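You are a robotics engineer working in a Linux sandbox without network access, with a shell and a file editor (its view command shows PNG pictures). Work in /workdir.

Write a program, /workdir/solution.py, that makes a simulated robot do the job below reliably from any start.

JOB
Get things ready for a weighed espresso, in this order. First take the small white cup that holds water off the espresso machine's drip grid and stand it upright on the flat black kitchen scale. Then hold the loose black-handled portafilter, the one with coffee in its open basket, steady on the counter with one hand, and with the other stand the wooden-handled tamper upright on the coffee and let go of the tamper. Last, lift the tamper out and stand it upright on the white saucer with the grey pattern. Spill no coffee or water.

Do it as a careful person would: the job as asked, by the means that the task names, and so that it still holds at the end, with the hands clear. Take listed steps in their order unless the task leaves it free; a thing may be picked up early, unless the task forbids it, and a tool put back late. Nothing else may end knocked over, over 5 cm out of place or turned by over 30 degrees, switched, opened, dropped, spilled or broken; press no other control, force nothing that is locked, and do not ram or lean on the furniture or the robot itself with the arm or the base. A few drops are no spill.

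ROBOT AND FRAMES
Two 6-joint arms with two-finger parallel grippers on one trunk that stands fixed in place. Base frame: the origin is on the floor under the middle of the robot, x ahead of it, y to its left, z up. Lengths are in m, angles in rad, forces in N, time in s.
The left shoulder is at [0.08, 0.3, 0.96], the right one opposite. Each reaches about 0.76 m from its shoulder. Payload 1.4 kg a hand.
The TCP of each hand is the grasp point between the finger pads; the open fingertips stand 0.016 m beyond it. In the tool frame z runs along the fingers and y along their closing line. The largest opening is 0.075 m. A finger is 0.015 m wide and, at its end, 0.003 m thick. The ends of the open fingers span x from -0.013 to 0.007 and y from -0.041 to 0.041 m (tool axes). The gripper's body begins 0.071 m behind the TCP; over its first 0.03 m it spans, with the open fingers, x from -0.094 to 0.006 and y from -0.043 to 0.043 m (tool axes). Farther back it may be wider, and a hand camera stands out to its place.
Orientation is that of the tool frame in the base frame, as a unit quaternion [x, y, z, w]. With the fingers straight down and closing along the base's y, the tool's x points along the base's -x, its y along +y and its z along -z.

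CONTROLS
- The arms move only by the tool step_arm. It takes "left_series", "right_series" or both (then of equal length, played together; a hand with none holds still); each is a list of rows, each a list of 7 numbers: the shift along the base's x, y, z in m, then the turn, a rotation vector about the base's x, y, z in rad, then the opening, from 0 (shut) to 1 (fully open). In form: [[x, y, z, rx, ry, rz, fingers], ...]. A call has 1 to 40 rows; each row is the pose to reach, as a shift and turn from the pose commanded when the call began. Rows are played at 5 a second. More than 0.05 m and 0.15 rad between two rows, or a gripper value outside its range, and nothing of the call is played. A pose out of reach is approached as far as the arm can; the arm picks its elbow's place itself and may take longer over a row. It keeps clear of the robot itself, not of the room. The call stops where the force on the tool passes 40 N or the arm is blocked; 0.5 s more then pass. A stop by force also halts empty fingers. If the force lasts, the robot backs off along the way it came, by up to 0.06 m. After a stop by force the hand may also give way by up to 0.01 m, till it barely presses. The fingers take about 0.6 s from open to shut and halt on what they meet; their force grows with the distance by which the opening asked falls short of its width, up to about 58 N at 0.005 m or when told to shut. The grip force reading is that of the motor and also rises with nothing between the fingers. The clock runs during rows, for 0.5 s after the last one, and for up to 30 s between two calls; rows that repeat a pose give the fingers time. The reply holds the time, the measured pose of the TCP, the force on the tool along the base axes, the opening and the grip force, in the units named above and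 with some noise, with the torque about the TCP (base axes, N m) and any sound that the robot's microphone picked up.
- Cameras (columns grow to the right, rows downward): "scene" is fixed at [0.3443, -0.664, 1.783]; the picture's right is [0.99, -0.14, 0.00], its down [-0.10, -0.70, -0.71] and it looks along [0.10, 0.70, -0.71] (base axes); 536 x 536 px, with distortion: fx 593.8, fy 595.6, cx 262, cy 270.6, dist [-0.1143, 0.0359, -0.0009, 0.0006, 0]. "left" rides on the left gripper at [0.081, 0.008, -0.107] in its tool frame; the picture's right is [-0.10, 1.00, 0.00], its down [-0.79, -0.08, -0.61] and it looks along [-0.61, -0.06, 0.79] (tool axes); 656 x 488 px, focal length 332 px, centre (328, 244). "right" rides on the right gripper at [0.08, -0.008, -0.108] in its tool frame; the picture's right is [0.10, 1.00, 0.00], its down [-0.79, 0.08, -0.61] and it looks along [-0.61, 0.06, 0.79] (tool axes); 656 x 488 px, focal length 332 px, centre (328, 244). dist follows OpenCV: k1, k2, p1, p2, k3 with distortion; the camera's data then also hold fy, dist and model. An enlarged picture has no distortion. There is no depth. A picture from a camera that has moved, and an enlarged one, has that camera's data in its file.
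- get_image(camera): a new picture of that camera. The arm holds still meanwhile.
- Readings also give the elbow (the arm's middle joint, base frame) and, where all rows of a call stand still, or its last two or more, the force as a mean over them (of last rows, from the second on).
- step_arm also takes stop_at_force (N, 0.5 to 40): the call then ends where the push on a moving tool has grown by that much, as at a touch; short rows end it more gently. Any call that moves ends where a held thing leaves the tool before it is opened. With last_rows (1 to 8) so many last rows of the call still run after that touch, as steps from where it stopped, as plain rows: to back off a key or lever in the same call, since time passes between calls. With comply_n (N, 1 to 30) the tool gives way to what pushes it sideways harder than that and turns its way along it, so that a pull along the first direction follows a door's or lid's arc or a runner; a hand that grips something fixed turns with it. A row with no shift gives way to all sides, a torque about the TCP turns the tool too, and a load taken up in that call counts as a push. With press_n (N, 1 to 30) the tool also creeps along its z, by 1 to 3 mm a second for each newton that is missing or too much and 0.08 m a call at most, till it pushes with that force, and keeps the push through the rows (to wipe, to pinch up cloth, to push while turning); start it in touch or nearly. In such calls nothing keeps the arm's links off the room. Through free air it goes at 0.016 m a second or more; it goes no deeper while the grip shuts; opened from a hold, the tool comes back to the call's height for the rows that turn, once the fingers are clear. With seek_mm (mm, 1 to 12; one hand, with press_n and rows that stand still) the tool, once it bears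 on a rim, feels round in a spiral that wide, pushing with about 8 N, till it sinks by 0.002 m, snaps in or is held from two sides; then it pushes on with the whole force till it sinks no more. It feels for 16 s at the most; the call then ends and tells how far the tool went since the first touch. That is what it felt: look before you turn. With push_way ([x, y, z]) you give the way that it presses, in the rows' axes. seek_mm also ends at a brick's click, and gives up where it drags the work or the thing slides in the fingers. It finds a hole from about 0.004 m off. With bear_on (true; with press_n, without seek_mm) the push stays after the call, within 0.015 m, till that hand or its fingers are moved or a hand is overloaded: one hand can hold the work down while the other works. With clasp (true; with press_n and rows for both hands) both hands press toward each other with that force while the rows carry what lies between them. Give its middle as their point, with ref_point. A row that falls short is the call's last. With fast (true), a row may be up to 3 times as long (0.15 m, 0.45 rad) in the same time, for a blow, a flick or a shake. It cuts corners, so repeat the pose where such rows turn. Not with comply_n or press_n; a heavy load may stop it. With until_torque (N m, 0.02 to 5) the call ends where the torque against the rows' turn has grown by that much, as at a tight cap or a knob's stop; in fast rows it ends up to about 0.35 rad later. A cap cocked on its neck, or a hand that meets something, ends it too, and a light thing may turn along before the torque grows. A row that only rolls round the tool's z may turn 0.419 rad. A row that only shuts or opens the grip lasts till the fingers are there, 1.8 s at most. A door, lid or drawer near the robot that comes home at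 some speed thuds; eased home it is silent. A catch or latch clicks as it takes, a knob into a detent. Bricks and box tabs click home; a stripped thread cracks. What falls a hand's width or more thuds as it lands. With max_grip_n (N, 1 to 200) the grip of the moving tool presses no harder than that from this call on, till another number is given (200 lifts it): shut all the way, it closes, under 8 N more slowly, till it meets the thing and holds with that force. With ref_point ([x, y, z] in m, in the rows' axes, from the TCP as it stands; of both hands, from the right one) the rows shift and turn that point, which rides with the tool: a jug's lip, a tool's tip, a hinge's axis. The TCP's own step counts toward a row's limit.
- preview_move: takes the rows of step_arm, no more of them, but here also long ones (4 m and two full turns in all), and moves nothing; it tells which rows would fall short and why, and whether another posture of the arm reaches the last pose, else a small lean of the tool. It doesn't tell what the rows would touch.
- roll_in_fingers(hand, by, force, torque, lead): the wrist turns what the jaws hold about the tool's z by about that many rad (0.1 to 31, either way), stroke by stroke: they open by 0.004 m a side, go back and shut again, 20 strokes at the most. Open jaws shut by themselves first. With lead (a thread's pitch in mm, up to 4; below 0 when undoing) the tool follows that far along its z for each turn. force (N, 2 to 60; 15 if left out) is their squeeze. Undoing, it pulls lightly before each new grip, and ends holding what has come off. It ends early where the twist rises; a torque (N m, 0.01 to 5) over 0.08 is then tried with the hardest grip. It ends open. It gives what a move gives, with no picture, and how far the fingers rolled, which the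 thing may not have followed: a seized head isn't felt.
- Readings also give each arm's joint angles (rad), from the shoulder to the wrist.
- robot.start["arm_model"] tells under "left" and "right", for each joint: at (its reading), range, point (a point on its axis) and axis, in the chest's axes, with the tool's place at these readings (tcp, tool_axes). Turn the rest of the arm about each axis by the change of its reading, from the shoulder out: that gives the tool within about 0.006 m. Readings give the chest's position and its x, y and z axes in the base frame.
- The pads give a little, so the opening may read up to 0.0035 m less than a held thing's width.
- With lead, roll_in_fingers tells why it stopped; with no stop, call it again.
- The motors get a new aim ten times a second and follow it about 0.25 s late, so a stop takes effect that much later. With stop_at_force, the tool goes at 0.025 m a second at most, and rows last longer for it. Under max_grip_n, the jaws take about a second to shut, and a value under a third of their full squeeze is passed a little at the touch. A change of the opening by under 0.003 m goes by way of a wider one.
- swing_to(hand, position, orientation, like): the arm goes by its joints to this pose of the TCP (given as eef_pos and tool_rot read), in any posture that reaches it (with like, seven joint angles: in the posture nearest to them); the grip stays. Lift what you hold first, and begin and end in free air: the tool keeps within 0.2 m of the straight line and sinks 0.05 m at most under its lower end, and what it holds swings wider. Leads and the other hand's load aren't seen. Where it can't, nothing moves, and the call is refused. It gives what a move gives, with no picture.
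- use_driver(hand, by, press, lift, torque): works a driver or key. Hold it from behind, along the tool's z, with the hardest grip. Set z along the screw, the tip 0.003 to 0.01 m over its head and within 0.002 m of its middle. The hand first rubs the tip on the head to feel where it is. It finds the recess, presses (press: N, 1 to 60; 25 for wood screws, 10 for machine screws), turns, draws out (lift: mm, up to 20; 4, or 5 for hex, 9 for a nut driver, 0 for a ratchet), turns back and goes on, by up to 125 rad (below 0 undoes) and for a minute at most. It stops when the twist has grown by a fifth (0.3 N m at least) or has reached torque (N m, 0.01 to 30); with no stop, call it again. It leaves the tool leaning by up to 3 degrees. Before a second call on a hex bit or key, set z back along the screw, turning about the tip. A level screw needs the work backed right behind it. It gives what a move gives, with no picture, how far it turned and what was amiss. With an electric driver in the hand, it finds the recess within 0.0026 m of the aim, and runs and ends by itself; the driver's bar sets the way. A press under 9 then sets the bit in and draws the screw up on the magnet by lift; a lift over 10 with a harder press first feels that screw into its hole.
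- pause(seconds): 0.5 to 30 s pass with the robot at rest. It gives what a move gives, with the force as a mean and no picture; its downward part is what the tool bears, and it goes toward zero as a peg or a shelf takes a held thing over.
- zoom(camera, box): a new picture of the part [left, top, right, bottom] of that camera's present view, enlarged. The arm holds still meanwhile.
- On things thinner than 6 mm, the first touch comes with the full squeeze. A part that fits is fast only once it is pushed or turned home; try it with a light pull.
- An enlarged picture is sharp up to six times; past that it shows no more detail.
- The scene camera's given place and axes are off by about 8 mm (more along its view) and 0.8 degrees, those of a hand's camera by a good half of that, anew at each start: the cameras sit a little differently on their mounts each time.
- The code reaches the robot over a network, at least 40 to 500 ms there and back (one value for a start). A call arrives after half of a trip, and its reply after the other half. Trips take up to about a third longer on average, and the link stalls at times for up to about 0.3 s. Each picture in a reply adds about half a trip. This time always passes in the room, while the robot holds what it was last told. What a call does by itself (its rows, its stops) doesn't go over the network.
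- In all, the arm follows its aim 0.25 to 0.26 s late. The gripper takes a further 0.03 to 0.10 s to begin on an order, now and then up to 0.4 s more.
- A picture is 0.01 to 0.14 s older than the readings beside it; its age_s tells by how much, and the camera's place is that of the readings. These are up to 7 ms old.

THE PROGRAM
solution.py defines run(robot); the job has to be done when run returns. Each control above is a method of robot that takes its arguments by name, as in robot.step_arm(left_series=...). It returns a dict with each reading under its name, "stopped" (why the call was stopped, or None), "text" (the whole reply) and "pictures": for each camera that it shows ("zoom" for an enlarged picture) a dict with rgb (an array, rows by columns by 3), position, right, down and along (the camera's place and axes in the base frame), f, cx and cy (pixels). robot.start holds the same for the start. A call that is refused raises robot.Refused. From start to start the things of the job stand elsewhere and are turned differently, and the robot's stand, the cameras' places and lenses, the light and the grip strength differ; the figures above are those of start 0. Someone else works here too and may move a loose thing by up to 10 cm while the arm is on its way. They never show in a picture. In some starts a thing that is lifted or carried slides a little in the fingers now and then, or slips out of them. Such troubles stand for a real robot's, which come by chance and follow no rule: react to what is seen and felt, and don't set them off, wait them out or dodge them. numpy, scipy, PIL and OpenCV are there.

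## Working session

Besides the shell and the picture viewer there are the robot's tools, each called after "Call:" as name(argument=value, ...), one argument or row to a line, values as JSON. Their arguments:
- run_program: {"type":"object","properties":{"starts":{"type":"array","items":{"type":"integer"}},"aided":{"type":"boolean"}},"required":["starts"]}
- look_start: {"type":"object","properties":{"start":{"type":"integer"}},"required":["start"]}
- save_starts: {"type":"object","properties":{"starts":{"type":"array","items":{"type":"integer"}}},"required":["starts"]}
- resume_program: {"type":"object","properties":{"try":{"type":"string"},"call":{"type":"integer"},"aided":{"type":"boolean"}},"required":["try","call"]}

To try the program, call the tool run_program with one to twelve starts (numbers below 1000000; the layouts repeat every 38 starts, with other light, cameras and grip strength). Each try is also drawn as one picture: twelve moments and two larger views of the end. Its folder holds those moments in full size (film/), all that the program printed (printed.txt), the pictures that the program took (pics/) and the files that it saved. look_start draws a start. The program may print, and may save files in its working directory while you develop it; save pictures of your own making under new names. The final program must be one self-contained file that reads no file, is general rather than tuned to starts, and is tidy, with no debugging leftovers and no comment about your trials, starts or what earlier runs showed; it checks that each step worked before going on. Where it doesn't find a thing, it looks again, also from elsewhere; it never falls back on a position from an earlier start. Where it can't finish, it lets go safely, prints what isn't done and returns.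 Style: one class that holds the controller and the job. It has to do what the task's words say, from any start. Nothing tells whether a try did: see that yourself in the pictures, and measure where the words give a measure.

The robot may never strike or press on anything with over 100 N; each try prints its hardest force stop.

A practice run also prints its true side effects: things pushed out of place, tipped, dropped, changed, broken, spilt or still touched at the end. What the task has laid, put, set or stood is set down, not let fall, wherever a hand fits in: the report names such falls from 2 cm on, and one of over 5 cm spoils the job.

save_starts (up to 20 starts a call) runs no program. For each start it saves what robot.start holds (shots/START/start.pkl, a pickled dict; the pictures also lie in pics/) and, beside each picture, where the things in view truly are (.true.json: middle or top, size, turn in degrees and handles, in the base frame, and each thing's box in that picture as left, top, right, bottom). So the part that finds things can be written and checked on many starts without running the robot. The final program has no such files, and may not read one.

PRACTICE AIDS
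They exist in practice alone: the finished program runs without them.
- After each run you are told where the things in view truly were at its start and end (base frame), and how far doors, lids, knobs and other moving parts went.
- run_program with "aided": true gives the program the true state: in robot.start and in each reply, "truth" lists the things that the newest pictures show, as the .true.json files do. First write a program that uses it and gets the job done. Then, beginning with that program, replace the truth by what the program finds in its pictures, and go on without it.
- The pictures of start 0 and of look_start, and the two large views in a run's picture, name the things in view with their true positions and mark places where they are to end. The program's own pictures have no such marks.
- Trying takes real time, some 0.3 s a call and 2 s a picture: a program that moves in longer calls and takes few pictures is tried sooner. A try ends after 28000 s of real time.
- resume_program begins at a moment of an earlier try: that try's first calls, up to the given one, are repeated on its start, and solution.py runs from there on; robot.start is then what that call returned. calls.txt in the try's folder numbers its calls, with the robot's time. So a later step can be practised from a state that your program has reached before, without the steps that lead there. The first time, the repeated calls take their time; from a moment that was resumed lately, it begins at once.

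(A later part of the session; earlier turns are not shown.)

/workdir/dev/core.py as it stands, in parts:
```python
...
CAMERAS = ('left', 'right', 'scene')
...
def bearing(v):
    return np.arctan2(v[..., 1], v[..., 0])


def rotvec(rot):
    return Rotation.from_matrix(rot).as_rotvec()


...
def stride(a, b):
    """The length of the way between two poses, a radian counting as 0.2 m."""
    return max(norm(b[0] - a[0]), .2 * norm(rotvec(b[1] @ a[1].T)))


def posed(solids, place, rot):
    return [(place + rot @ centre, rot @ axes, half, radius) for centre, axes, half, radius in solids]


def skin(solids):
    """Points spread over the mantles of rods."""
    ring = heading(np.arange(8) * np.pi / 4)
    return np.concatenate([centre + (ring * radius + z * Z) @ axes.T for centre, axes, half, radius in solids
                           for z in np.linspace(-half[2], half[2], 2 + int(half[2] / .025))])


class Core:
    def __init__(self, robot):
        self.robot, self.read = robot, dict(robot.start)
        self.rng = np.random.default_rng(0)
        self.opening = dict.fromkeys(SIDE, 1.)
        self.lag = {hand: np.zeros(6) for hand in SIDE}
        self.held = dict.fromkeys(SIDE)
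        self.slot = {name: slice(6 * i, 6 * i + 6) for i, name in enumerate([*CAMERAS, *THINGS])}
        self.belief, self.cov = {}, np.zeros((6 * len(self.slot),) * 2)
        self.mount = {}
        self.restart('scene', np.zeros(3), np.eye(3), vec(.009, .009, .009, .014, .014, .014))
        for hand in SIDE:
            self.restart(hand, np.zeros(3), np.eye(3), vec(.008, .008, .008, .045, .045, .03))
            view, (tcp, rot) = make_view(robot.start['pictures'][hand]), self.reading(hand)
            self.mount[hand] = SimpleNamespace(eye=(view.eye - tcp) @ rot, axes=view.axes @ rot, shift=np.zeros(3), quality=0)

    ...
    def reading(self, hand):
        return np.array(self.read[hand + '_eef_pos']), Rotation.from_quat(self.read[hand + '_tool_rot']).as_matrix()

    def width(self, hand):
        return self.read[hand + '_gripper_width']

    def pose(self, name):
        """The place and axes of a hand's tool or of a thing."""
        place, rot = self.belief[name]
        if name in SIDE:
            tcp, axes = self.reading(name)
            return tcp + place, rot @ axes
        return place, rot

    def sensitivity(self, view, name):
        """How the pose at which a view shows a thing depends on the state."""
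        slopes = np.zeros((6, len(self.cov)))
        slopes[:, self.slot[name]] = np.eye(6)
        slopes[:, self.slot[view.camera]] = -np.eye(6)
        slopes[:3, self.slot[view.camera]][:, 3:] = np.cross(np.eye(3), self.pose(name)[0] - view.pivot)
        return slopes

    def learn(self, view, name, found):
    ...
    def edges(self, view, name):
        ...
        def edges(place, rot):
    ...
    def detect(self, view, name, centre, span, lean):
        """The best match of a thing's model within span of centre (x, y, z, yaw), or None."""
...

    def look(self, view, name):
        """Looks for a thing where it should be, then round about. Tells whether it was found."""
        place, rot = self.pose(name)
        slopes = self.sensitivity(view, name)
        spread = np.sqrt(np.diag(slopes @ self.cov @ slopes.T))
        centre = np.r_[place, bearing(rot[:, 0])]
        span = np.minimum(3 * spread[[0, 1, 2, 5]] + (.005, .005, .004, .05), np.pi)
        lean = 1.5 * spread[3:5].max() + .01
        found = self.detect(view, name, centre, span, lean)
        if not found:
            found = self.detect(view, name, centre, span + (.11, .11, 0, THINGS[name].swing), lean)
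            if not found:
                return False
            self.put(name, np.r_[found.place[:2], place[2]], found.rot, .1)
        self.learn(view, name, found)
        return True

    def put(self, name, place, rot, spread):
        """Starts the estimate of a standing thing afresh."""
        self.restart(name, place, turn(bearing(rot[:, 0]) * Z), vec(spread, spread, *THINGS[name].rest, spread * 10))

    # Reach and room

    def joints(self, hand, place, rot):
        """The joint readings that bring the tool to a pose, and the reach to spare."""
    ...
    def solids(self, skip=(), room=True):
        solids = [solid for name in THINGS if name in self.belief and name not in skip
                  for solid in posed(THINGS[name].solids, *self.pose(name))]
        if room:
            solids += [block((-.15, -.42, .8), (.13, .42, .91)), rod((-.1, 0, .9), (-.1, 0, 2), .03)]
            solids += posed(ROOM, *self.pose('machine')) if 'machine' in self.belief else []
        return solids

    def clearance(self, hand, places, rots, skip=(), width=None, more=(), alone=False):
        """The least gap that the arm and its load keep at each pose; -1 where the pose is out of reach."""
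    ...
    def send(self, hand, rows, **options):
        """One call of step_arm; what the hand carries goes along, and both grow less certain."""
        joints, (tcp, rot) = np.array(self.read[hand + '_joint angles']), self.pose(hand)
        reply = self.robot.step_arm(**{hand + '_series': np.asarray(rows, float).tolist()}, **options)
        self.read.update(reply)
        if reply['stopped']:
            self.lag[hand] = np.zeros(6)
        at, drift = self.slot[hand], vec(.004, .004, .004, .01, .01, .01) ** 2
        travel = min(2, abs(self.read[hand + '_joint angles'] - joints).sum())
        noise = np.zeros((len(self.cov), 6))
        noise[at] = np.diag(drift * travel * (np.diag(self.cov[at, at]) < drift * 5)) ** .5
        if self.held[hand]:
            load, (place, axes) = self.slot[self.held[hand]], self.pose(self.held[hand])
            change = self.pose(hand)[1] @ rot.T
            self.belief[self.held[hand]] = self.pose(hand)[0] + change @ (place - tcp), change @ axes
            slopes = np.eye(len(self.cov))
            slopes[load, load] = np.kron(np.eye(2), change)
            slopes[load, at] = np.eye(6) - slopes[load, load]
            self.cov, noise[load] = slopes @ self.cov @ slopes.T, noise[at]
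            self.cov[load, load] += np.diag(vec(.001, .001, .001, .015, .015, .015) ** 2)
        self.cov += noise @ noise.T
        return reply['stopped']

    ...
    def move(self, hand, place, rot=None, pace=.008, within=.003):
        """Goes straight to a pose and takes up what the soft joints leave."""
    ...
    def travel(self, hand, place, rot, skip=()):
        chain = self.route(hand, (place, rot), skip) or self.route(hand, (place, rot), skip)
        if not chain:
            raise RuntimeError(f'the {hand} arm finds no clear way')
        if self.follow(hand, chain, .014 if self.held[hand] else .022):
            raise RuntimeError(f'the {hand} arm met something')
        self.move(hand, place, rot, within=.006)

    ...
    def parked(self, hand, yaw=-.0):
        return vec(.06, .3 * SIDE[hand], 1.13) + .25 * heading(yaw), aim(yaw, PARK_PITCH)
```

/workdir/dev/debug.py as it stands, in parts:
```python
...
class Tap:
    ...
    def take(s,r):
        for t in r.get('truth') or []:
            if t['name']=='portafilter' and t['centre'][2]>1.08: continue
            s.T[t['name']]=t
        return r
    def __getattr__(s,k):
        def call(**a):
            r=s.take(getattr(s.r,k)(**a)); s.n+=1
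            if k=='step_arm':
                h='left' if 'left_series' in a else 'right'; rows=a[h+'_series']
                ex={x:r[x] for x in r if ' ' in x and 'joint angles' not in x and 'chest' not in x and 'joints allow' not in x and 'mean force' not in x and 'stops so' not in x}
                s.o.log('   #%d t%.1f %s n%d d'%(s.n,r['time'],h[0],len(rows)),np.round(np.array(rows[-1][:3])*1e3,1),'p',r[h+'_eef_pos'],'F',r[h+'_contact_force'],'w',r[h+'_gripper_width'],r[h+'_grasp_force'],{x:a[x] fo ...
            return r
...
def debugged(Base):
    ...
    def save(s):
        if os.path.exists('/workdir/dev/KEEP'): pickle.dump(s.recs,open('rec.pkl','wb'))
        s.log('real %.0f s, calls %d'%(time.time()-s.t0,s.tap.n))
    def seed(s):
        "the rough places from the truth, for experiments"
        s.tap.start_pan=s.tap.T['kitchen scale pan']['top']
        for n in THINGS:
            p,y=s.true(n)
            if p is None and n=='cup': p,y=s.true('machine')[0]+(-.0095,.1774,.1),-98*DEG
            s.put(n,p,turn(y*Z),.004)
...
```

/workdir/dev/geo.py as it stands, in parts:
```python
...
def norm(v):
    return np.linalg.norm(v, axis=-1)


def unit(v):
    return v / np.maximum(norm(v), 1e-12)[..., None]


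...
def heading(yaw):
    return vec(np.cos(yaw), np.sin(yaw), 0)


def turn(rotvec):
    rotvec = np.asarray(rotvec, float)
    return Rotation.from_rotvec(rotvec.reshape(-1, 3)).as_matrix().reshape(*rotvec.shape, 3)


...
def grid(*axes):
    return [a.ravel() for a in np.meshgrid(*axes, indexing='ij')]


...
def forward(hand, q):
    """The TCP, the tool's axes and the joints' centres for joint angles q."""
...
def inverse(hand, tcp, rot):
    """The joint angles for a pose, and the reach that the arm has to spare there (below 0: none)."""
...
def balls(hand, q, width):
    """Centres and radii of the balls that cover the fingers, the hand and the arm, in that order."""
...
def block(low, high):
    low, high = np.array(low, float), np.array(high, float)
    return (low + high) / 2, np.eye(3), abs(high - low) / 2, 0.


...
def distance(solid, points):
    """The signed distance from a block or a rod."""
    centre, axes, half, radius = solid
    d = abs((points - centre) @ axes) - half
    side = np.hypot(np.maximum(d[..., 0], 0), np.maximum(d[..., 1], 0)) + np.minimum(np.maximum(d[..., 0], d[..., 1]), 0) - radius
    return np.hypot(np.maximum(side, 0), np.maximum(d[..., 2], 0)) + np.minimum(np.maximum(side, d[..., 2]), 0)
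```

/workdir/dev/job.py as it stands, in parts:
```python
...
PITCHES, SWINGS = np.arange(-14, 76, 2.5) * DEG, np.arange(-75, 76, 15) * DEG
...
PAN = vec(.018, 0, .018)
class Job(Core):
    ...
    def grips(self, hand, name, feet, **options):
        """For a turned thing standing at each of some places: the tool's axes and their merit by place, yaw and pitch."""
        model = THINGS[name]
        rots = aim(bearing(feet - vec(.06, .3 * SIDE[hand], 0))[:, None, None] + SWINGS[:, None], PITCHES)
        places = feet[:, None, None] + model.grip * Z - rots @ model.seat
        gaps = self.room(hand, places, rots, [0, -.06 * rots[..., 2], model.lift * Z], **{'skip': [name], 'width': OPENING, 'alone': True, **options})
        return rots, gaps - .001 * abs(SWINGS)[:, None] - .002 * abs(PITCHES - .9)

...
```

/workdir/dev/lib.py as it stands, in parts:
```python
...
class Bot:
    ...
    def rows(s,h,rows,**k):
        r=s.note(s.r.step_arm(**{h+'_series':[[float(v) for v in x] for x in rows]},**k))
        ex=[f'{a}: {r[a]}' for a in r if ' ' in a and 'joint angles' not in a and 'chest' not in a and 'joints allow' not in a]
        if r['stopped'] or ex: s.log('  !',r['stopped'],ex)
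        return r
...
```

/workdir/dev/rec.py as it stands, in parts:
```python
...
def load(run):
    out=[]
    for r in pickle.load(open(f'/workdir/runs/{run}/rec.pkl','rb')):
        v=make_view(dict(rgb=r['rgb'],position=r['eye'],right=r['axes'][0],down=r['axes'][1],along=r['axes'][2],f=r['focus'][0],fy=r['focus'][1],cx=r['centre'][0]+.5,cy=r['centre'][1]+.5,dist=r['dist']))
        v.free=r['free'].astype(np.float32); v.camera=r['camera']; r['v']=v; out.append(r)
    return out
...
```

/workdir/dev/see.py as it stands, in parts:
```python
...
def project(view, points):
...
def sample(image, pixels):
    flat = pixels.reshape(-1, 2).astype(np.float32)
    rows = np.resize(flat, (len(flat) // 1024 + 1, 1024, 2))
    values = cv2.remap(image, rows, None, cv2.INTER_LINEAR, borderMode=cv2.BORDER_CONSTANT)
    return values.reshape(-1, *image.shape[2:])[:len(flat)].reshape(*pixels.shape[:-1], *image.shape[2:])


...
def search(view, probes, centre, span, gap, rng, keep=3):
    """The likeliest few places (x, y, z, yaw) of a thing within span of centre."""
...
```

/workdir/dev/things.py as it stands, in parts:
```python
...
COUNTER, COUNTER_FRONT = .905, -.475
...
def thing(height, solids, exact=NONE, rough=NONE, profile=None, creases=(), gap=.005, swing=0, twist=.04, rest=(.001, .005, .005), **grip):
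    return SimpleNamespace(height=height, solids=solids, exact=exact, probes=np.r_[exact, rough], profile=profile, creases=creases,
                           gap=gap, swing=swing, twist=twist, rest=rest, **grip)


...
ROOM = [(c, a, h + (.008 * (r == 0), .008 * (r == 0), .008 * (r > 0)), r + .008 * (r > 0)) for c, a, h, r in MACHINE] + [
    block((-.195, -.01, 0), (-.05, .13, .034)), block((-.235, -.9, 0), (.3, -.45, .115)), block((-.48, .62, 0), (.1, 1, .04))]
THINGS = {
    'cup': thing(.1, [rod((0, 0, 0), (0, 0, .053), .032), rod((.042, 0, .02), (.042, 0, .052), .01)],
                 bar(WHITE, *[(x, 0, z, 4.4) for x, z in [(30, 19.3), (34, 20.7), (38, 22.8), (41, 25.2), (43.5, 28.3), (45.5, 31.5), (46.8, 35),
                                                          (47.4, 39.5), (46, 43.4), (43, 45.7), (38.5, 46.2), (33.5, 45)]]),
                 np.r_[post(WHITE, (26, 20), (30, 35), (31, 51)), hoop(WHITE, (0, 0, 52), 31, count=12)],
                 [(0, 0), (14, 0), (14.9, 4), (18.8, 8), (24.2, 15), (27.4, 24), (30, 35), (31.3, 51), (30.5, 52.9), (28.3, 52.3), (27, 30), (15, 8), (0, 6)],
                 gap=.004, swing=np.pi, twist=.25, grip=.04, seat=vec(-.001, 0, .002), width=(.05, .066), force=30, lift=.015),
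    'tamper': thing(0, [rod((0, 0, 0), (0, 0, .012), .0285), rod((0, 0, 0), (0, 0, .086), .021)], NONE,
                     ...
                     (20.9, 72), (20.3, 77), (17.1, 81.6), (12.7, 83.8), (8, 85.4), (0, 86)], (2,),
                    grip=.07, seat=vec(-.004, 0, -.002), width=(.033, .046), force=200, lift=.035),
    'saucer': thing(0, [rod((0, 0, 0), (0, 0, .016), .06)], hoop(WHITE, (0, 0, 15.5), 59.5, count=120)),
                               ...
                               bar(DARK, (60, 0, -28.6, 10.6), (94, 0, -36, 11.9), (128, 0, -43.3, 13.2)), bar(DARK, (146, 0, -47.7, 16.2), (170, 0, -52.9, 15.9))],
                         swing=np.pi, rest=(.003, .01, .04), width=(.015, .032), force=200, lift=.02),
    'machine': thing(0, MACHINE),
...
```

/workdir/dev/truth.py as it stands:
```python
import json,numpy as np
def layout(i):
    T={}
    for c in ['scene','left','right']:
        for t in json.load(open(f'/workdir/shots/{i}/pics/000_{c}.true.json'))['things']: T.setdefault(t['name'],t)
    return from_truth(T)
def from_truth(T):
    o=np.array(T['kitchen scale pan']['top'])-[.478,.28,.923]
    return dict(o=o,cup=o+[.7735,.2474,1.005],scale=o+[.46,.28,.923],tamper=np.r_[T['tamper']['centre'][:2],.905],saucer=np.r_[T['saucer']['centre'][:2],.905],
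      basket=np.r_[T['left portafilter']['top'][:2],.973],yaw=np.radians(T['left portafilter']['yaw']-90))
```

View /workdir/runs/012_start10/film.png

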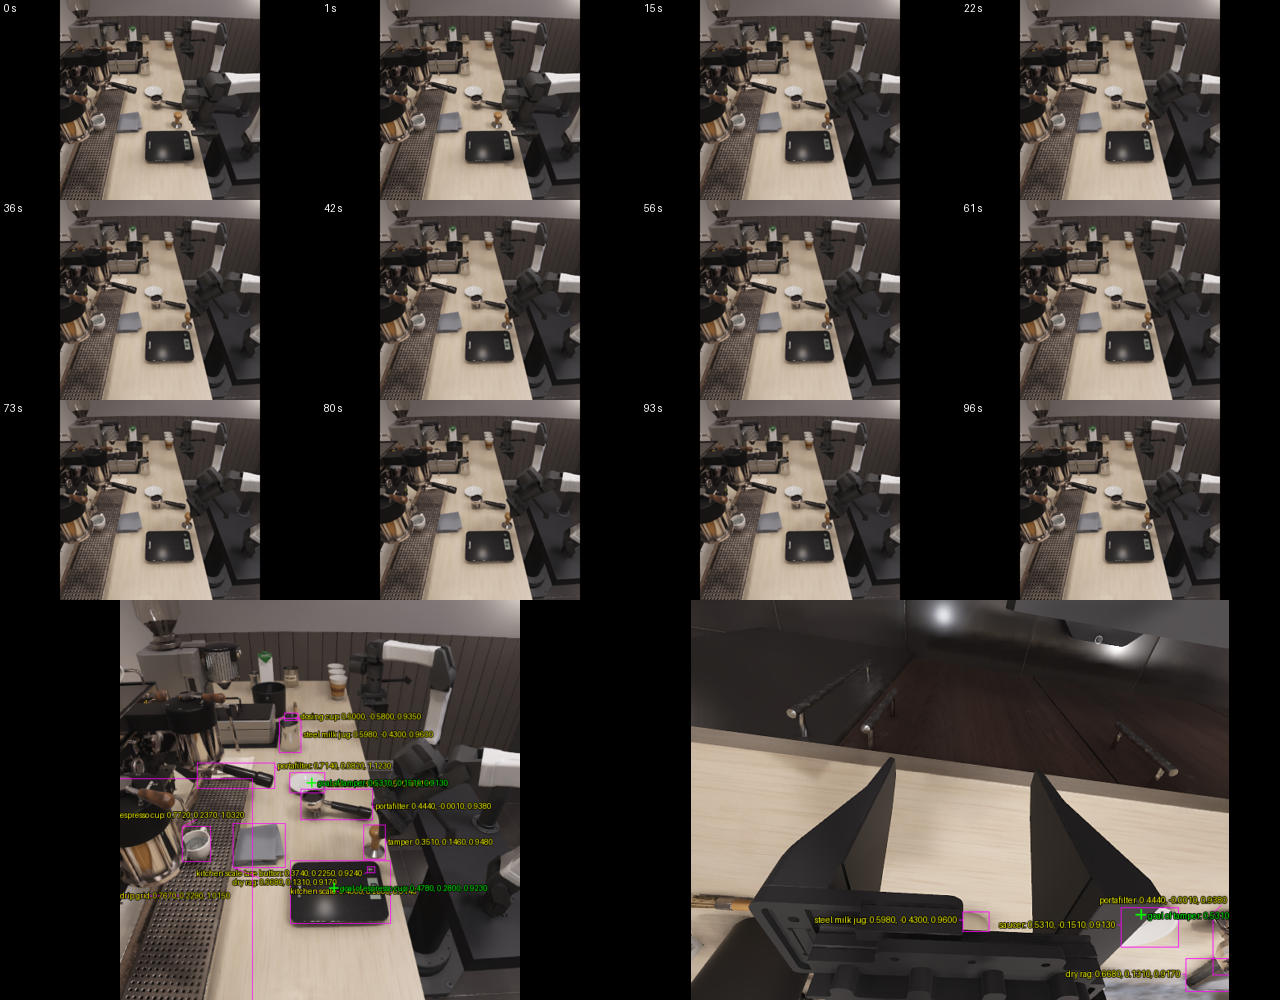

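```bash
cd /workdir/runs; cat > /tmp/t3.py <<'E'
import re,numpy as np
np.set_printoptions(precision=2,suppress=True,linewidth=200)
for run in ('012_start35','012_start10'):
    L=open(run+'/log.txt').read().splitlines()
    num=lambda s:np.array([float(x) for x in re.findall(r'-?\d+\.?\d*',s)])
    R=[num(l) for l in L if l.startswith('ROW')]; R=np.array(R)
    F=np.array([num(re.search(r' F (\[.*?\])',l)[1]) for l in L if ' F [' in l])[-36:]
    P=np.array([num(re.search(r' p (\[.*?\])',l)[1]) for l in L if ' F [' in l])[-36:]
    hid=R[:,7]; q=R[:,9:15]; read=R[:,4]
    az=np.arctan2(P[:,1]-.3,P[:,0]-.06); fs=-F[:,0]*np.sin(az)+F[:,1]*np.cos(az)
    def play(x,B):
        y=[x[0]+B/2]
        for v in x[1:]: y.append(np.clip(y[-1],v-B/2,v+B/2))
        return np.array(y)-x
    def sg(x):
        s=[-1]
        for a,b in zip(x,x[1:]): s.append(np.sign(b-a) if abs(b-a)>1.5 else s[-1])
        return np.array(s)
    for n,A in (('force',[fs]),('sign',[sg(q[:,0])]),('sign15',[sg(q[:,0]),sg(q[:,4])]),*[('play%d'%B,[play(q[:,0],B)]) for B in (2,3,4,6)]):
        A=np.c_[np.array(A).T,np.ones(36),np.arange(36)/36]; k=np.linalg.lstsq(A,hid,rcond=None)[0]; print(run,n,k,(A@k-hid).std().round(2))
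    print(np.c_[hid,fs][:24].T)
E
python /tmp/t3.py
```

```text
012_start35 force [0.53 0.35 0.53] 0.47
012_start35 sign [ 0.7   0.65 -0.47] 0.29
012_start35 sign15 [ 0.7   0.01  0.65 -0.47] 0.29
012_start35 play2 [-0.7   0.56 -0.13] 0.25
012_start35 play3 [-0.52  0.56 -0.31] 0.22
012_start35 play4 [-0.41  0.61 -0.47] 0.25
012_start35 play6 [-0.27  0.66 -0.58] 0.35
[[ 0.   -0.    0.    1.6   1.4   1.1   1.2   1.    0.9  -0.5  -0.5  -0.3   0.9   1.1   1.4   0.1   0.    0.2  -0.7  -0.5  -0.2   1.6   1.5   1.4 ]
 [-1.65 -1.13 -1.1   1.71  1.58  0.73  1.25  1.31  0.85 -1.62 -0.67 -0.86  0.37  0.44  1.99 -0.08 -0.14  0.05 -0.01 -1.28 -0.03 -0.67  0.77  0.32]]
012_start10 force [ 0.43 -0.26 -0.43] 0.58
012_start10 sign [ 0.53 -0.17 -0.28] 0.47
012_start10 sign15 [ 0.37  0.31 -0.21  0.1 ] 0.46
012_start10 play2 [-0.57 -0.13 -0.44] 0.44
012_start10 play3 [-0.4  -0.1  -0.51] 0.43
012_start10 play4 [-0.34 -0.13 -0.26] 0.43
012_start10 play6 [-0.24 -0.18  0.  ] 0.47
[[-0.8  -0.3   0.1   1.5   1.    0.6   0.2   0.2  -0.6  -1.9  -1.5  -1.3  -0.9  -1.   -1.1  -0.9  -0.9  -1.1  -1.3  -1.1  -0.7  -0.2  -0.2  -0.7 ]
 [-0.49 -0.82 -1.58  0.68  1.26  0.83  1.24  1.03  0.66  0.71 -1.02 -1.61 -0.44 -1.79 -0.4  -1.34 -0.27  0.54 -0.99 -1.44  0.62  0.4   0.13  0.4 ]]
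```

```bash
cd /workdir/dev; cat > mock.py <<'E'
"A kinematic stand-in for the robot, to check planning only."
from debug import *
from truth import layout
class Fake:
    Refused=ValueError
    def __init__(s,n):
        s.start=pickle.load(open(f'/workdir/shots/{n}/start.pkl','rb')); s.r={k:v for k,v in s.start.items() if k!='pictures'}; s.n=0; s.rows=0
    def step_arm(s,**a):
        h='left' if 'left_series' in a else 'right'; rows=np.array(a[h+'_series']); row=rows[-1]; s.n+=1; s.rows+=len(rows)
        d=np.diff(np.r_[np.zeros((1,7)),rows],axis=0); assert len(rows)<=40 and norm(d[:,:3]).max()<=.05 and norm(d[:,3:6]).max()<=.15,(norm(d[:,:3]).max(),norm(d[:,3:6]).max())
        if not hasattr(s,'cmd'): s.cmd={k:(np.array(s.r[k+'_eef_pos']),Rotation.from_quat(s.r[k+'_tool_rot']).as_matrix()) for k in SIDE}
        p,R=s.cmd[h]; p,R=s.cmd[h]=p+row[:3],turn(row[3:6])@R
        q=inverse(h,p,R)[0]; q0=inverse(h,np.array(s.r[h+'_eef_pos']),Rotation.from_quat(s.r[h+'_tool_rot']).as_matrix())[0]
        q=q-s.job.lag[h]; p,R,_=forward(h,q)
        s.r.update({h+'_eef_pos':p,h+'_tool_rot':Rotation.from_matrix(R).as_quat(),h+'_joint angles':np.insert(q,2,0),h+'_gripper_width':row[6]*OPENING,'stopped':None})
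        return dict(s.r)
    def pause(s,seconds): return dict(s.r)
def mocked(Base,n,verbose=False):
    class M(Base):
        def log(s,*a):
            s.lines.append(' '.join(map(str,a)))
            if verbose: print(*a)
        def show(s,*a): pass
        def view(s,camera,picture=None): return SimpleNamespace(camera=camera)
        def look(s,*a,**k): return True
        def fingers(s,hand,width,force=200):
            s.opening[hand]=width/OPENING
            if width==0:
                name=min(('cup','tamper','portafilter'),key=lambda n:min(distance(x,s.pose(hand)[0]) for x in posed(THINGS[n].solids,*s.pose(n))))
                s.opening[hand]=np.mean(THINGS[name].width)/OPENING
            s.send(hand,[[0]*6+[s.opening[hand]]])
        def touch_down(s,hand,*a,**k): s.move(hand,s.pose(hand)[0]-.006*Z,within=.0005); return True
    f=Fake(n); M.lines=[]; b=M(f); f.job=b; W=layout(n)
    for name,p,y in (('cup',W['cup'],-98*DEG),('tamper',W['tamper'],0),('saucer',W['saucer'],0),('scale',W['scale']-.018*Z,0),('portafilter',W['basket'],W['yaw']),('machine',W['o']+(.783,.07,.905),0)):
        b.put(name,p,turn(y*Z),.003)
    return b
E
cat > /tmp/t4.py <<'E'
import sys; sys.path.insert(0,'/workdir/dev')
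from mock import *
from job import *
for n in (10,3,4,1,36,33):
    b=mocked(Job,n); print('start',n)
    m=b.pose('machine')[0]
    for h in SIDE:
      for tag,p in (('cup',b.pose('cup')[0]),('grid',m+(-.055,.177,.1)),('grid2',m+(-.055,.22,.1)),('pan',b.pose('scale')[0]+PAN),('panfront',b.pose('scale')[0]+PAN-.045*X)):
        g=b.grips(h,'cup',p[None])[1][0].max(0)
        if g.max()>0: print(h,tag.ljust(8),' '.join('%3d'%(x*1e3) if x>-.02 else '  .' for x in g[:24]))
print(' '*13,' '.join('%3d'%x for x in np.round(PITCHES[:24]/DEG)))
E
python /tmp/t4.py
```

```text
start 10
left cup      -10  -5   0   4   8  12  16  18  17  16  16  15   .   .   .   .   .   .   .   .   .   .   .   .
left grid     -12  -6   0   6   5   7  14  22  23  23  23  23  23  23  23  24   .   .   .   .   .   .   .   .
left grid2    -12  -3   0   0   4  10  14  22  23  23  23  23  23  23  23  18  12   .   .   .   .   .   .   .
left pan        .   .   .   .   .   .   .   .   .   .   .   . -15  -9  -3   2   9  15  22  23  24  24  24  24
left panfront   .   .   .   .   .   .   .   . -17 -13 -10  -8  -4   0   5  11  17  23  24  24  24  24  24  24
right panfront   .   .   .   .   .   .   .   .   . -17 -14   . -15  -9  -2   3  10  13   .   .   .   .   .   .
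start 3
left cup      -10  -5   0   4   8  13  17  18  18  17  17  13   .   .   .   .   .   .   .   .   .   .   .   .
left grid      -6  -6   0   8  10  13  15  22  23  23  23  23  23  23  23  24   9   .   .   .   .   .   .   .
left grid2     -3  -6   0   6   3   6  14  22  23  23  23  23  23  23  23  21   .   .   .   .   .   .   .   .
left pan        .   .   .   .   .   .   .   .   .   .   .   . -15  -9  -3   2   9  15  19  22  23  24  24  24
left panfront   .   .   .   .   .   .   .   . -17 -14 -11  -8  -4   0   5  11  17  23  24  24  24  24  24  24
start 4
left cup      -10  -5   0   4   8  12  16  18  18  17   .   .   .   .   .   .   .   .   .   .   .   .   .   .
left grid      -4  -5   1   8  14  13  14  22  23  23  23  23  23  23  19   .   .   .   .   .   .   .   .   .
left grid2     -5  -6   1   4   1   6  14  22  23  23  23  23  23  23  21   9   .   .   .   .   .   .   .   .
left pan        .   .   .   .   .   .   .   .   .   .   .   . -15  -9  -3   2   9  15  22  23  24  24  24  24
left panfront   .   .   .   .   .   .   .   . -17 -14 -11  -8  -4   0   5  11  17  23  24  24  24  24  24  24
right pan        .   .   .   .   .   .   .   .   .   .   .   . -15  -9  -2   3   9  12  17  22  24  24  22   .
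right panfront   .   .   .   .   .   .   .   . -18 -15 -12  -9  -6  -1   4  10  16  22  23  24  24  24  24  24
start 1
left grid     -12  -5   1   8   0   6   .   .   .   .   .   .   .   .   .   .   .   .   .   .   .   .   .   .
left grid2     -5  -2   1   3   0   6  14  15  12   .   .   .   .   .   .   .   .   .   .   .   .   .   .   .
left pan        .   .   .   .   .   .   .   .   .   .   .   . -15  -9  -3   3   9  16  22  24  24  24  24  24
left panfront   .   .   .   .   .   .   .   . -18 -14 -11  -9  -5   0   4  10  16  22  24  24  24  24  24  24
right cup      -10  -5   0   4  -8  -5   .   .   .   .   .   .   .   .   .   .   .   .   .   .   .   .   .   .
right grid      -8 -10 -11  -9  -1   6  14  21  23  23  22  21   .   .   .   .   .   .   .   .   .   .   .   .
right grid2     -2 -10 -13  -8  -1   6  14  22  23  20   .   .   .   .   .   .   .   .   .   .   .   .   .   .
right pan        .   .   .   .   .   .   .   .   .   .   .   . -15  -9  -3   3   9  16  22  23  24  24  24  24
right panfront   .   .   .   .   .   .   .   . -18 -15 -12  -9  -5   0   4  10  16  22  24  24  24  24  24  24
start 36
left pan        .   .   .   .   .   .   .   .   .   .   .   . -15  -9  -3   3   9  16  23  24  24  24  24  24
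left panfront   .   .   .   .   .   .   .   . -17 -14 -11  -8  -5   0   4  10  16  22  23  24  24  24  24  24
right cup      -10  -5   0   4   8  12  16  17  17  13   .   .   .   .   .   .   .   .   .   .   .   .   .   .
right grid     -12  -6  -2  -2   0   6  14  22  23  23  23  23  23  23  21   .   .   .   .   .   .   .   .   .
right grid2    -12  -5  -6  -4   0   8  14  22  23  23  23  23  23  20   .   .   .   .   .   .   .   .   .   .
right pan        .   .   .   .   .   .   .   .   .   .   .   . -15  -9  -3   2   8   8  11  17  23  24  24  24
right panfront   .   .   .   .   .   .   .   . -17 -14 -11  -8  -5   0   5  10  16  22  24  24  24  24  24  24
start 33
left grid     -11  -6   1   5   6  10  14  22  23  23  11   .   .   .   .   .   .   .   .   .   .   .   .   .
left grid2    -12  -6   1   8   7   6  14  22  23  23  20   .   .   .   .   .   .   .   .   .   .   .   .   .
left pan        .   .   .   .   .   .   .   .   .   .   .   . -15  -9  -3   2   9  15  22  23  23  24  24  24
left panfront   .   .   .   .   .   .   .   . -17 -14 -11  -8  -5   0   5  10  16  22  24  24  24  24  24  24
right panfront   .   .   .   .   .   .   .   . -18 -15 -12  -9  -5  -7   0   5  10  16  21   .   .   .   .   .
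              -14 -12  -9  -6  -4  -2   1   4   6   8  11  14  16  18  21  24  26  28  31  34  36  38  41  44
```

```bash
cd /workdir/dev
python - <<'E'
s=open('things.py').read()
s=s.replace("block((-.195, -.01, 0), (-.05, .13, .034)),","block((-.195, -.01, 0), (-.05, .13, .018)), block((-.185, -.01, 0), (-.08, .07, .034)),")
s=s.replace("force=30, lift=.015)","force=30, lift=(.015, .01))").replace("force=200, lift=.035)","force=200, lift=(0, .035))").replace("width=(.015, .032), force=200, lift=.02)","seat=vec(-.002, 0, .003), width=(.015, .032), force=200, lift=(0, .02))")
open('things.py','w').write(s)
s=open('core.py').read()
a=s.index("    def look("); b=s.index("    def put(")
s=s[:a]+'''    def look(self, view, name):
        """Looks for a thing where it should be, then round about. Tells whether it was found; None if that place is out of sight."""
        place, rot = self.pose(name)
        points, _, share = self.edges(view, name)(place, rot)
        if share < .5 or share * sample(view.free, project(view, points)).mean() < .45:
            return None
        slopes = self.sensitivity(view, name)
        spread = np.sqrt(np.diag(slopes @ self.cov @ slopes.T))
        centre = np.r_[place, bearing(rot[:, 0])]
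        span = np.minimum(3 * spread[[0, 1, 2, 5]] + (.005, .005, .004, .05), np.pi)
        lean = 1.5 * spread[3:5].max() + .01
        found = self.detect(view, name, centre, span, lean)
        if not found and name not in self.held.values():
            found = self.detect(view, name, centre, span + (.11, .11, 0, THINGS[name].swing), lean)
        if not found:
            return False
        miss, doubt = (found.place - place)[:2], (slopes @ self.cov @ slopes.T + found.cov)[:2, :2] + np.eye(2) * .002 ** 2
        if miss @ np.linalg.solve(doubt, miss) > 12 and name not in self.held.values():
            self.log('   MOVED', name, miss)
            self.put(name, np.r_[found.place[:2], place[2]], found.rot, .1)
        self.learn(view, name, found)
        return True

'''+s[b:]
open('core.py','w').write(s)
E
cat > job.py <<'E'
from core import *

PITCHES, SWINGS = np.arange(-10, 76, 2.5) * DEG, np.arange(-75, 76, 15) * DEG
ENOUGH, AMPLE = .012, .025
PAN, WELL, COFFEE = vec(.018, 0, .018), vec(0, 0, .005), vec(0, 0, -.018)


def handle_grips():
    """Poses of the tool on the portafilter's handle, in its frame, and what speaks against each."""
    far, slant, lean, flip = grid((.075, .09, .105, .12), np.arange(-40, 41, 20) * DEG, np.arange(40, 141, 10) * DEG, (1, -1))
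    along = unit(vec(1, 0, -.215))
    y = turn(slant[:, None] * along) @ Y
    z = along * np.cos(lean)[:, None] + np.cross(y, along) * np.sin(lean)[:, None]
    rots = np.stack([np.cross(y, z) * flip[:, None], y * flip[:, None], z], -1)
    return vec(far, 0, -.0157 - .215 * far) - rots @ THINGS['portafilter'].seat, rots, .007 * abs(slant)


def leaning(merit):
    """The merit of each pitch where the cup may be set down with the hand pitched up to two steps more."""
    return np.max([np.roll(merit, -steps, -1) - .003 * steps for steps in range(3)], 0)


class Job(Core):

    # Planning

    def room(self, hand, places, rots, shifts, **options):
        """The least clearance over some shifts of each pose, as far as it matters."""
        gaps = np.full(places[..., 0].size, AMPLE)
        for shift in shifts:
            keep = gaps > -.01
            gaps[keep] = np.minimum(gaps[keep], self.clearance(hand, (places + shift).reshape(-1, 3)[keep], rots.reshape(-1, 3, 3)[keep], **options))
        return gaps.reshape(places.shape[:-1])

    def way_up(self, name, rots):
        back, up = THINGS[name].lift
        return up * Z - back * heading(bearing(rots[..., 2]))

    def grips(self, hand, name, feet, skip=(), more=()):
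        """For a turned thing standing at each of some places: the tool's poses and their merit by place, yaw and pitch."""
        model = THINGS[name]
        rots = aim(bearing(feet - vec(.06, .3 * SIDE[hand], 0))[..., None, None] + SWINGS[:, None], PITCHES)
        places = feet[..., None, None, :] + model.grip * Z - rots @ model.seat
        held, self.held[hand] = self.held[hand], None
        gaps = self.room(hand, places, rots, [0, -.05 * rots[..., 2], self.way_up(name, rots)], skip=[name, *skip], more=more, width=OPENING, alone=True)
        self.held[hand] = held
        return places, rots, gaps - .001 * abs(SWINGS)[:, None] - .002 * abs(PITCHES - .9)

    def free_spots(self, name):
        """Places on the counter and on the front of the drip grid where a turned thing can stand with room round it."""
        machine = self.pose('machine')[0]
        spots = vec(*grid(machine[0] + np.arange(-.425, -.2, .035), np.arange(-.7, .7, .05)), COUNTER)
        spots = spots[np.min([distance(solid, spots + .012 * Z) for solid in self.solids([name])], 0) > .06]
        if name == 'cup':
            spots = np.r_[spots, machine + vec(-.057, np.arange(.14, .23, .02), .1)]
        return spots

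    def plan_leg(self, name, ends, more=()):
        """The next carry toward a goal: the hand, its axes at the thing, and the place to go to or None for the goal.

        ends gives for each hand the merit of each pitch at the goal; more is what will stand in the way of the last carry."""
        here = self.pose(name)[0]
        starts = {hand: self.grips(hand, name, here) for hand in SIDE}
        options = [(np.minimum(self.grips(hand, name, here, more=more)[2], ends[hand]), hand, None) for hand in ends]
        if max(merit.max() for merit, _, _ in options) < ENOUGH:
            spots = self.free_spots(name)
            onward = np.max([np.minimum(self.grips(hand, name, spots, more=more)[2], ends[hand]).max((1, 2)) for hand in ends], 0)
            for spot, rest in zip(spots[onward > 0], onward[onward > 0]):
                for hand in SIDE:
                    if starts[hand][2].max() > -.01:
                        merit = np.minimum(starts[hand][2], self.grips(hand, name, spot)[2].max(0))
                        options.append((np.minimum(merit, rest) + .1 * (merit + rest) - .006 - .02 * norm(spot - here), hand, spot))
        merit, hand, spot = max(options, key=lambda option: option[0].max())
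        best = np.unravel_index(merit.argmax(), merit.shape)
        self.log('plan', name, hand, spot, '%.4f' % merit.max(), 'swing %d pitch %d' % (SWINGS[best[0]] / DEG, PITCHES[best[1]] / DEG))
        if starts[hand][2][best] < 0 or merit.max() < -.02:
            raise RuntimeError(f'no hand can take the {name} where it has to go')
        return hand, starts[hand][1][best], spot

    def handle_room(self, hand, place, rot, skip=(), more=()):
        """The tool's poses on the handle of the portafilter at a pose, and their merit."""
        places, rots, flaws = handle_grips()
        places, rots = place + places @ rot.T, rot @ rots
        more = [*posed(THINGS['portafilter'].solids[:1], place, rot), *more]
        return places, rots, self.room(hand, places, rots, [0, -.05 * rots[..., 2]], skip=['portafilter', *skip], more=more, width=OPENING, alone=True) - flaws

    def plan_hold(self, place, rot):
        """The best way to hold the portafilter at a pose and bring the tamper in with the other hand."""
        plans, own = [SimpleNamespace(merit=-1)], posed(THINGS['portafilter'].solids, place, rot)
        for hand, other in OTHER.items():
            places, rots, merits = self.handle_room(hand, place, rot, ['tamper'], [rod(place, place + .12 * Z, .03)])
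            if merits.max() < 0:
                continue
            tables = [self.grips(other, 'tamper', foot, ['portafilter'], own) for foot in (place + COFFEE, self.pose('tamper')[0])]
            bodies = [balls(other, inverse(other, tcp[merit > 0], axes[merit > 0])[0], OPENING) for tcp, axes, merit in tables]
            for i in np.argsort(-merits)[:20]:
                centres, radii = balls(hand, inverse(hand, places[i], rots[i])[0], .04)
                tamp, pick = [np.minimum(merit, merits[i]) for _, _, merit in tables]
                for merit, (_, _, alone), (theirs, sizes) in zip((tamp, pick), tables, bodies):
                    gaps = (norm(theirs[:, :, None] - centres) - radii - sizes[:, None]).min((1, 2), initial=1)
                    merit[alone > 0] = np.minimum(merit[alone > 0], gaps - .012)
                tamp[:, PITCHES < .6] = -1
                plans.append(SimpleNamespace(merit=max(np.minimum(tamp.max(0), pick.max(0)).max(), tamp.max() - .009), hand=hand, grip=i,
                                             ends={other: tamp.max(0)}, body=[(c, None, None, r + .012) for c, r in zip(centres, radii)]))
        return max(plans, key=lambda plan: plan.merit)

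    def plan_shift(self, poses):
        """For each of some poses of the portafilter: the merit of the best carry there, its hand and its grip."""
        place, rot = self.pose('portafilter')
        grips, axes, flaws = handle_grips()
        shifts = [(-1, None, None)] * len(poses)
        for hand in SIDE:
            first = self.handle_room(hand, place, rot)[2] - .1 * (grips[:, 0] - .075)
            for k, pose in enumerate(poses if first.max() > 0 else []):
                merit = np.minimum(first, self.handle_room(hand, *pose)[2])
                shifts[k] = max(shifts[k], (merit.max(), hand, merit.argmax()), key=lambda shift: shift[0])
        return shifts

    def plan_turn(self):
        """A pose of the portafilter at which both hands have room, with the hand and the grip that bring it there."""
        place, rot = self.pose('portafilter')
        x, y, yaw = grid(np.arange(.38, .53, .035), np.arange(-.2, .21, .04), np.array([-150, -120, -90, -65, 65, 90, 120, 150, 180]) * DEG)
        places, rots = vec(x, y, place[2]), turn(yaw[:, None] * Z)
        points = places[:, None] + skin(THINGS['portafilter'].solids) @ np.swapaxes(rots, 1, 2)
        free = np.min([distance(solid, points).min(1) for solid in self.solids(['portafilter'])], 0) > .025
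        free &= points[..., 0].min(1) > self.pose('machine')[0][0] + COUNTER_FRONT + .015
        costs = .02 * norm(places - place) + .002 * norm(rotvec(rots @ rot.T))
        order = [k for k in np.argsort(costs) if free[k]]
        best, tried = (-1,), 0
        for k in order:
            if tried > 25 or best[0] > AMPLE - .004 - costs[k]:
                break
            merit, hand, grip = self.plan_shift([(places[k], rots[k])])[0]
            if merit > 0 and merit - costs[k] > best[0]:
                hold = self.plan_hold(places[k], rots[k]).merit
                tried += hold > 0
                if hold > 0 and min(merit + .004, hold) - costs[k] > best[0]:
                    best = min(merit + .004, hold) - costs[k], hand, grip, places[k], rots[k], merit, hold
        if best[0] == -1:
            raise RuntimeError('there is no place for the portafilter where both hands have room')
        self.log('turn', best[1], 'grip', best[2], 'to', best[3], '%d' % (bearing(best[4][:, 0]) / DEG), 'shift %.3f hold %.3f' % best[5:], tried)
        return best[1:5]

    # Handling

    def see(self, hand, *names):
        view = self.view(hand)
        return [self.look(view, name) for name in names]

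    def take(self, hand, name, grip):
        """Closes in on a thing, looking as it goes, and grips it. grip() gives the tool's pose at the thing."""
        model, planned = THINGS[name], self.pose(name)[0]
        self.fingers(hand, OPENING)
        for back, up in (.1, .03), (.06, 0), (.03, 0), (0, 0):
            place, rot = grip()
            (self.travel if up else self.move)(hand, place - back * rot[:, 2] + up * Z, rot)
            found = self.see(hand, name)[0]
            if not found and back > .05 or norm(self.pose(name)[0] - planned) > .03:
                raise RuntimeError(f'the {name} is not where it was')
        for _ in range(3):
            miss = (grip()[0] - self.pose(hand)[0]) @ rot
            self.log('miss', miss * 1e3)
            if not found or (abs(miss) < (.003, .0015, .003)).all():
                break
            self.move(hand, *grip(), within=.001)
            found = self.see(hand, name)[0]
        self.fingers(hand, 0, model.force)
        if not model.width[0] < self.width(hand) < model.width[1]:
            raise RuntimeError(f'the {hand} hand missed the {name}')

    def lift(self, hand, name):
        self.held[hand] = name
        self.cov[self.slot[name], self.slot[name]] += np.diag(vec(.002, .002, .002, .04, .04, .1) ** 2)
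        place, rot = self.pose(hand)
        self.move(hand, place + self.way_up(name, rot), pace=.005)
        self.see(hand, name)

    def carrying(self, hand, place, yaw, lean=0):
        """The tool's pose that brings the thing it holds to a place, level, with its closing line at that yaw."""
        (tcp, rot), (foot, axes) = self.pose(hand), self.pose(self.held[hand])
        change = turn(np.cross(axes[:, 2], Z))
        change = turn(lean * heading(yaw)) @ turn((yaw - bearing(change @ rot[:, 1])) * Z) @ change
        return place + change @ (tcp - foot), change @ rot

    def bring(self, hand, target, height, skip=(), more=()):
        """Carries the turned thing that a hand holds to above a place. Gives the yaw and lean at which it goes down."""
        name = self.held[hand]
        pitch = abs(PITCHES + np.arcsin(self.pose(hand)[1][:, 2] @ self.pose(name)[1][:, 2])).argmin()
        _, rots, merit = self.grips(hand, name, target, skip, more)
        merit = merit[:, pitch:pitch + (3 if name == 'cup' else 1)]
        swing, steps = np.unravel_index((merit - .003 * np.arange(merit.shape[1])).argmax(), merit.shape)
        way = bearing(rots[swing, 0, :, 1]), PITCHES[steps] - PITCHES[0]
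        self.log('bring', 'pitch %d swing %d lean %d merit %.3f' % (PITCHES[pitch] / DEG, SWINGS[swing] / DEG, way[1] / DEG, merit[swing, steps]))
        self.travel(hand, *self.carrying(hand, target + height * Z, *way))
        return way

    def stand(self, hand, target, *marks):
        """Stands the turned thing that a hand holds at target(), looking at the marks on the way."""
        way = self.bring(hand, target(), .02)
        for height in .012, .006:
            self.see(hand, *marks, self.held[hand])
            self.move(hand, *self.carrying(hand, target() + height * Z, *way), pace=.005, within=.002)
        self.touch_down(hand)
        self.release(hand, target()[2])

    def touch_down(self, hand):
        self.send(hand, [[0, 0, -.002, 0, 0, 0, self.opening[hand]]])
        for k in range(6):
            self.show('down')
            if self.send(hand, [[0, 0, -.001 * k, 0, 0, 0, self.opening[hand]] for k in range(1, 4)], stop_at_force=5):
                break
        self.show('down')

    def release(self, hand, height):
        name, self.held[hand] = self.held[hand], None
        place, rot = self.pose(name)
        self.fingers(hand, OPENING)
        self.put(name, np.r_[place[:2], height], rot, .006)
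        tcp, rot = self.pose(hand)
        self.move(hand, tcp - .05 * rot[:, 2])
        self.see(hand, name)

    def pick(self, hand, name, rot):
        self.take(hand, name, lambda: (self.pose(name)[0] + THINGS[name].grip * Z - rot @ THINGS[name].seat, rot))
        self.show('taken')
        self.lift(hand, name)
        self.show('lifted')

    def grasp_handle(self, hand, grip):
        def pose():
            (place, rot), (places, rots, _) = self.pose('portafilter'), handle_grips()
            return place + rot @ places[grip], rot @ rots[grip]
        self.take(hand, 'portafilter', pose)

    def park(self, *hands):
        for hand in hands or SIDE:
            self.travel(hand, *self.parked(hand))

    def relocate(self, name, support, offset):
        def target():
            place, rot = self.pose(support)
            return place + rot @ offset

        for _ in range(4):
            if norm(self.pose(name)[0] - target()) < .015:
                return
            ends = {hand: self.grips(hand, name, target())[2].max(0) for hand in SIDE}
            hand, rot, spot = self.plan_leg(name, {hand: leaning(merit) for hand, merit in ends.items()} if name == 'cup' else ends)
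            self.park(OTHER[hand])
            self.pick(hand, name, rot)
            if spot is None:
                self.stand(hand, target, support)
            else:
                self.stand(hand, lambda: spot)
            self.show('stood')

    def shift_portafilter(self, hand, grip, place, rot):
        self.park(OTHER[hand])
        self.grasp_handle(hand, grip)
        self.show('taken')
        self.lift(hand, 'portafilter')
        self.show('lifted')
        for height in .025, .012, .006:
            (tcp, axes), (middle, frame) = self.pose(hand), self.pose('portafilter')
            change = turn((bearing(rot[:, 0]) - bearing(frame[:, 0])) * Z)
            (self.travel if height > .02 else self.move)(hand, place + height * Z + change @ (tcp - middle), change @ axes)
            self.see(hand, 'portafilter')
        self.touch_down(hand)
        self.release(hand, place[2])
        self.show('stood')

    def tamp(self):
        plan = self.plan_hold(*self.pose('portafilter'))
        self.log('hold %.3f' % plan.merit)
        if plan.merit < .007:
            self.shift_portafilter(*self.plan_turn())
            plan = self.plan_hold(*self.pose('portafilter'))
        self.log('hold %.3f' % plan.merit, plan.hand, plan.grip)
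        hand, rot, spot = self.plan_leg('tamper', plan.ends, plan.body)
        if spot is not None:
            self.park(OTHER[hand])
            self.pick(hand, 'tamper', rot)
            self.stand(hand, lambda: spot)
            hand, rot, spot = self.plan_leg('tamper', plan.ends, plan.body)
        self.park(hand)
        self.grasp_handle(plan.hand, plan.grip)
        self.show('held')
        self.pick(hand, 'tamper', rot)
        body = [(c, None, None, r + .012) for c, r in zip(*self.body(plan.hand))]
        way = self.bring(hand, self.pose('portafilter')[0] + COFFEE, .045, more=body)
        self.insert(hand, way)
        self.release(hand, self.pose('portafilter')[0][2] + COFFEE[2])
        self.show('stood')
        self.fingers(plan.hand, OPENING)
        tcp, rot = self.pose(plan.hand)
        self.move(plan.hand, tcp - .06 * rot[:, 2])

    def insert(self, hand, way):
        for height in .015, .008, .005, .005, .005, .005:
            self.see(OTHER[hand], 'portafilter', 'tamper')
            self.see(hand, 'portafilter', 'tamper')
            miss = self.pose('tamper')[0] - self.pose('portafilter')[0]
            self.show('over %s' % (miss * 1e3))
            if miss[2] < .007 and norm(miss[:2]) < .0007:
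                break
            self.move(hand, *self.carrying(hand, self.pose('portafilter')[0] + height * Z, *way), pace=.004, within=.001)
        for depth in -.001, -.006, -.012:
            self.move(hand, *self.carrying(hand, self.pose('portafilter')[0] + depth * Z, *way), pace=.002, within=.004)
            self.see(OTHER[hand], 'portafilter', 'tamper')
            self.see(hand, 'portafilter', 'tamper')
            self.show('in %s' % ((self.pose('tamper')[0] - self.pose('portafilter')[0]) * 1e3))
        self.touch_down(hand)

    def work(self):
        self.park()
        self.relocate('cup', 'scale', PAN)
        home = self.pose('portafilter')
        self.tamp()
        self.relocate('tamper', 'saucer', WELL)
        if stride(home, self.pose('portafilter')) > .03:
            merit, hand, grip = self.plan_shift([home])[0]
            self.log('back %.3f' % merit, hand, grip)
            self.shift_portafilter(hand, grip, *home)
        self.park()
E
cat > /tmp/m1.py <<'E'
import sys; sys.path.insert(0,'/workdir/dev')
from mock import *
from job import *
for n in map(int,sys.argv[1:]):
    b=mocked(Job,n); t=time.time()
    try: b.work(); end='OK'
    except RuntimeError as e: end='FAIL '+str(e)+' @'+'/'.join(f.name for f in traceback.extract_tb(e.__traceback__)[2:])
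    print(n,end,'%.0fs'%(time.time()-t),b.robot.n,'calls',b.robot.rows,'rows'); print('    '+'\n    '.join(l for l in b.lines if not l.startswith(('miss','bring'))),flush=True)
E
(python /tmp/m1.py 10 0 1 > /tmp/o1 2>&1 &  python /tmp/m1.py 17 33 7 > /tmp/o2 2>&1; wait; cat /tmp/o1 /tmp/o2)
```

```text
10 OK 26s 72 calls 502 rows
    plan cup left [0.726 0.27  1.005] 0.0143 swing 0 pitch 7
    plan cup left None 0.0173 swing 0 pitch 27
    hold 0.024
    hold 0.024 right 395
    plan tamper left None 0.0228 swing -59 pitch 42
    plan tamper right None 0.0249 swing 0 pitch 50
0 OK 34s 106 calls 741 rows
    plan cup left [0.726 0.27  1.005] 0.0143 swing 0 pitch 7
    plan cup left None 0.0173 swing 0 pitch 27
    hold -1.000
    turn right grip 90 to [0.52  0.    0.973] -65 shift 0.007 hold 0.019 1
    hold 0.019 right 83
    plan tamper left None 0.0194 swing -29 pitch 35
    plan tamper right None 0.0249 swing 0 pitch 47
    back -0.001 right 90
1 OK 35s 73 calls 576 rows
    plan cup right [ 0.393 -0.2    0.905] -0.0020 swing 0 pitch 0
    plan cup right None 0.0250 swing 0 pitch 52
    hold 0.008
    hold 0.008 left 109
    plan tamper right None 0.0081 swing -59 pitch 52
    plan tamper right None 0.0250 swing 0 pitch 52
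17 FAIL the right arm finds no clear way @tamp/shift_portafilter/travel 29s 38 calls 247 rows
    plan cup right [ 0.726 -0.33   1.005] 0.0143 swing 0 pitch 7
    plan cup right None 0.0173 swing 0 pitch 27
    hold -1.000
    turn right grip 26 to [ 0.38  -0.16   0.973] 65 shift 0.019 hold 0.025 1
33 FAIL no hand can take the cup where it has to go @relocate/plan_leg 13s 2 calls 30 rows
    plan cup left [ 0.408 -0.2    0.905] -0.0183 swing 0 pitch -10
7 OK 25s 73 calls 556 rows
    plan cup left [0.358 0.55  0.905] 0.0122 swing 0 pitch 5
    plan cup left None 0.0250 swing 0 pitch 52
    hold 0.021
    hold 0.021 right 43
    plan tamper left None 0.0193 swing -75 pitch 55
    plan tamper left None 0.0250 swing 0 pitch 52
```

```bash
cd /workdir/dev
python - <<'E'
s=open('job.py').read()
a=s.index("    def work(")
s=s[:a]+'''    def recover(self):
        for hand in SIDE:
            if self.opening[hand] < 1:
                self.fingers(hand, OPENING)
                self.held[hand] = None
            tcp, rot = self.pose(hand)
            if self.clearance(hand, tcp[None], rot[None])[0] < .01:
                self.move(hand, tcp - .05 * rot[:, 2])
        self.park()

    def persist(self, step, *args):
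        for _ in range(2):
            try:
                return step(*args)
            except RuntimeError as trouble:
                self.log('TROUBLE', trouble)
                self.recover()
        return step(*args)

    def work(self):
        self.park()
        self.persist(self.relocate, 'cup', 'scale', PAN)
        home = self.pose('portafilter')
        self.persist(self.tamp)
        self.persist(self.relocate, 'tamper', 'saucer', WELL)
        if stride(home, self.pose('portafilter')) > .03:
            merit, hand, grip = self.plan_shift([home])[0]
            self.log('back %.3f' % merit, hand, grip)
            self.shift_portafilter(hand, grip, *home)
        self.park()
'''
open('job.py','w').write(s)
d=open('debug.py').read()
d=d.replace("            if t['name']=='portafilter' and t['centre'][2]>1.08: continue","            if t['name'] in('portafilter','espresso cup') and t['centre'][2]>1.11+.15*(t['name'][0]=='e'): continue")
open('debug.py','w').write(d)
E
cat > ../solution.py <<'E'
import sys; sys.path.insert(0,'/workdir/dev')
from debug import *
from job import Job
def run(robot):
    b=debugged(Job)(robot)
    try:
        for h in SIDE: b.view(h,robot.start['pictures'][h]); b.log(h,b.mount[h].shift,b.mount[h].quality)
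        b.view('scene'); b.seed()
        b.park()
        for c in CAMERAS:
            v=b.view(c)
            for n in('scale','tamper','portafilter','saucer'): b.look(v,n)
        b.work()
    except Exception: b.log(traceback.format_exc()); print('EXC')
    b.save()
E
```

```text
(no output)
```

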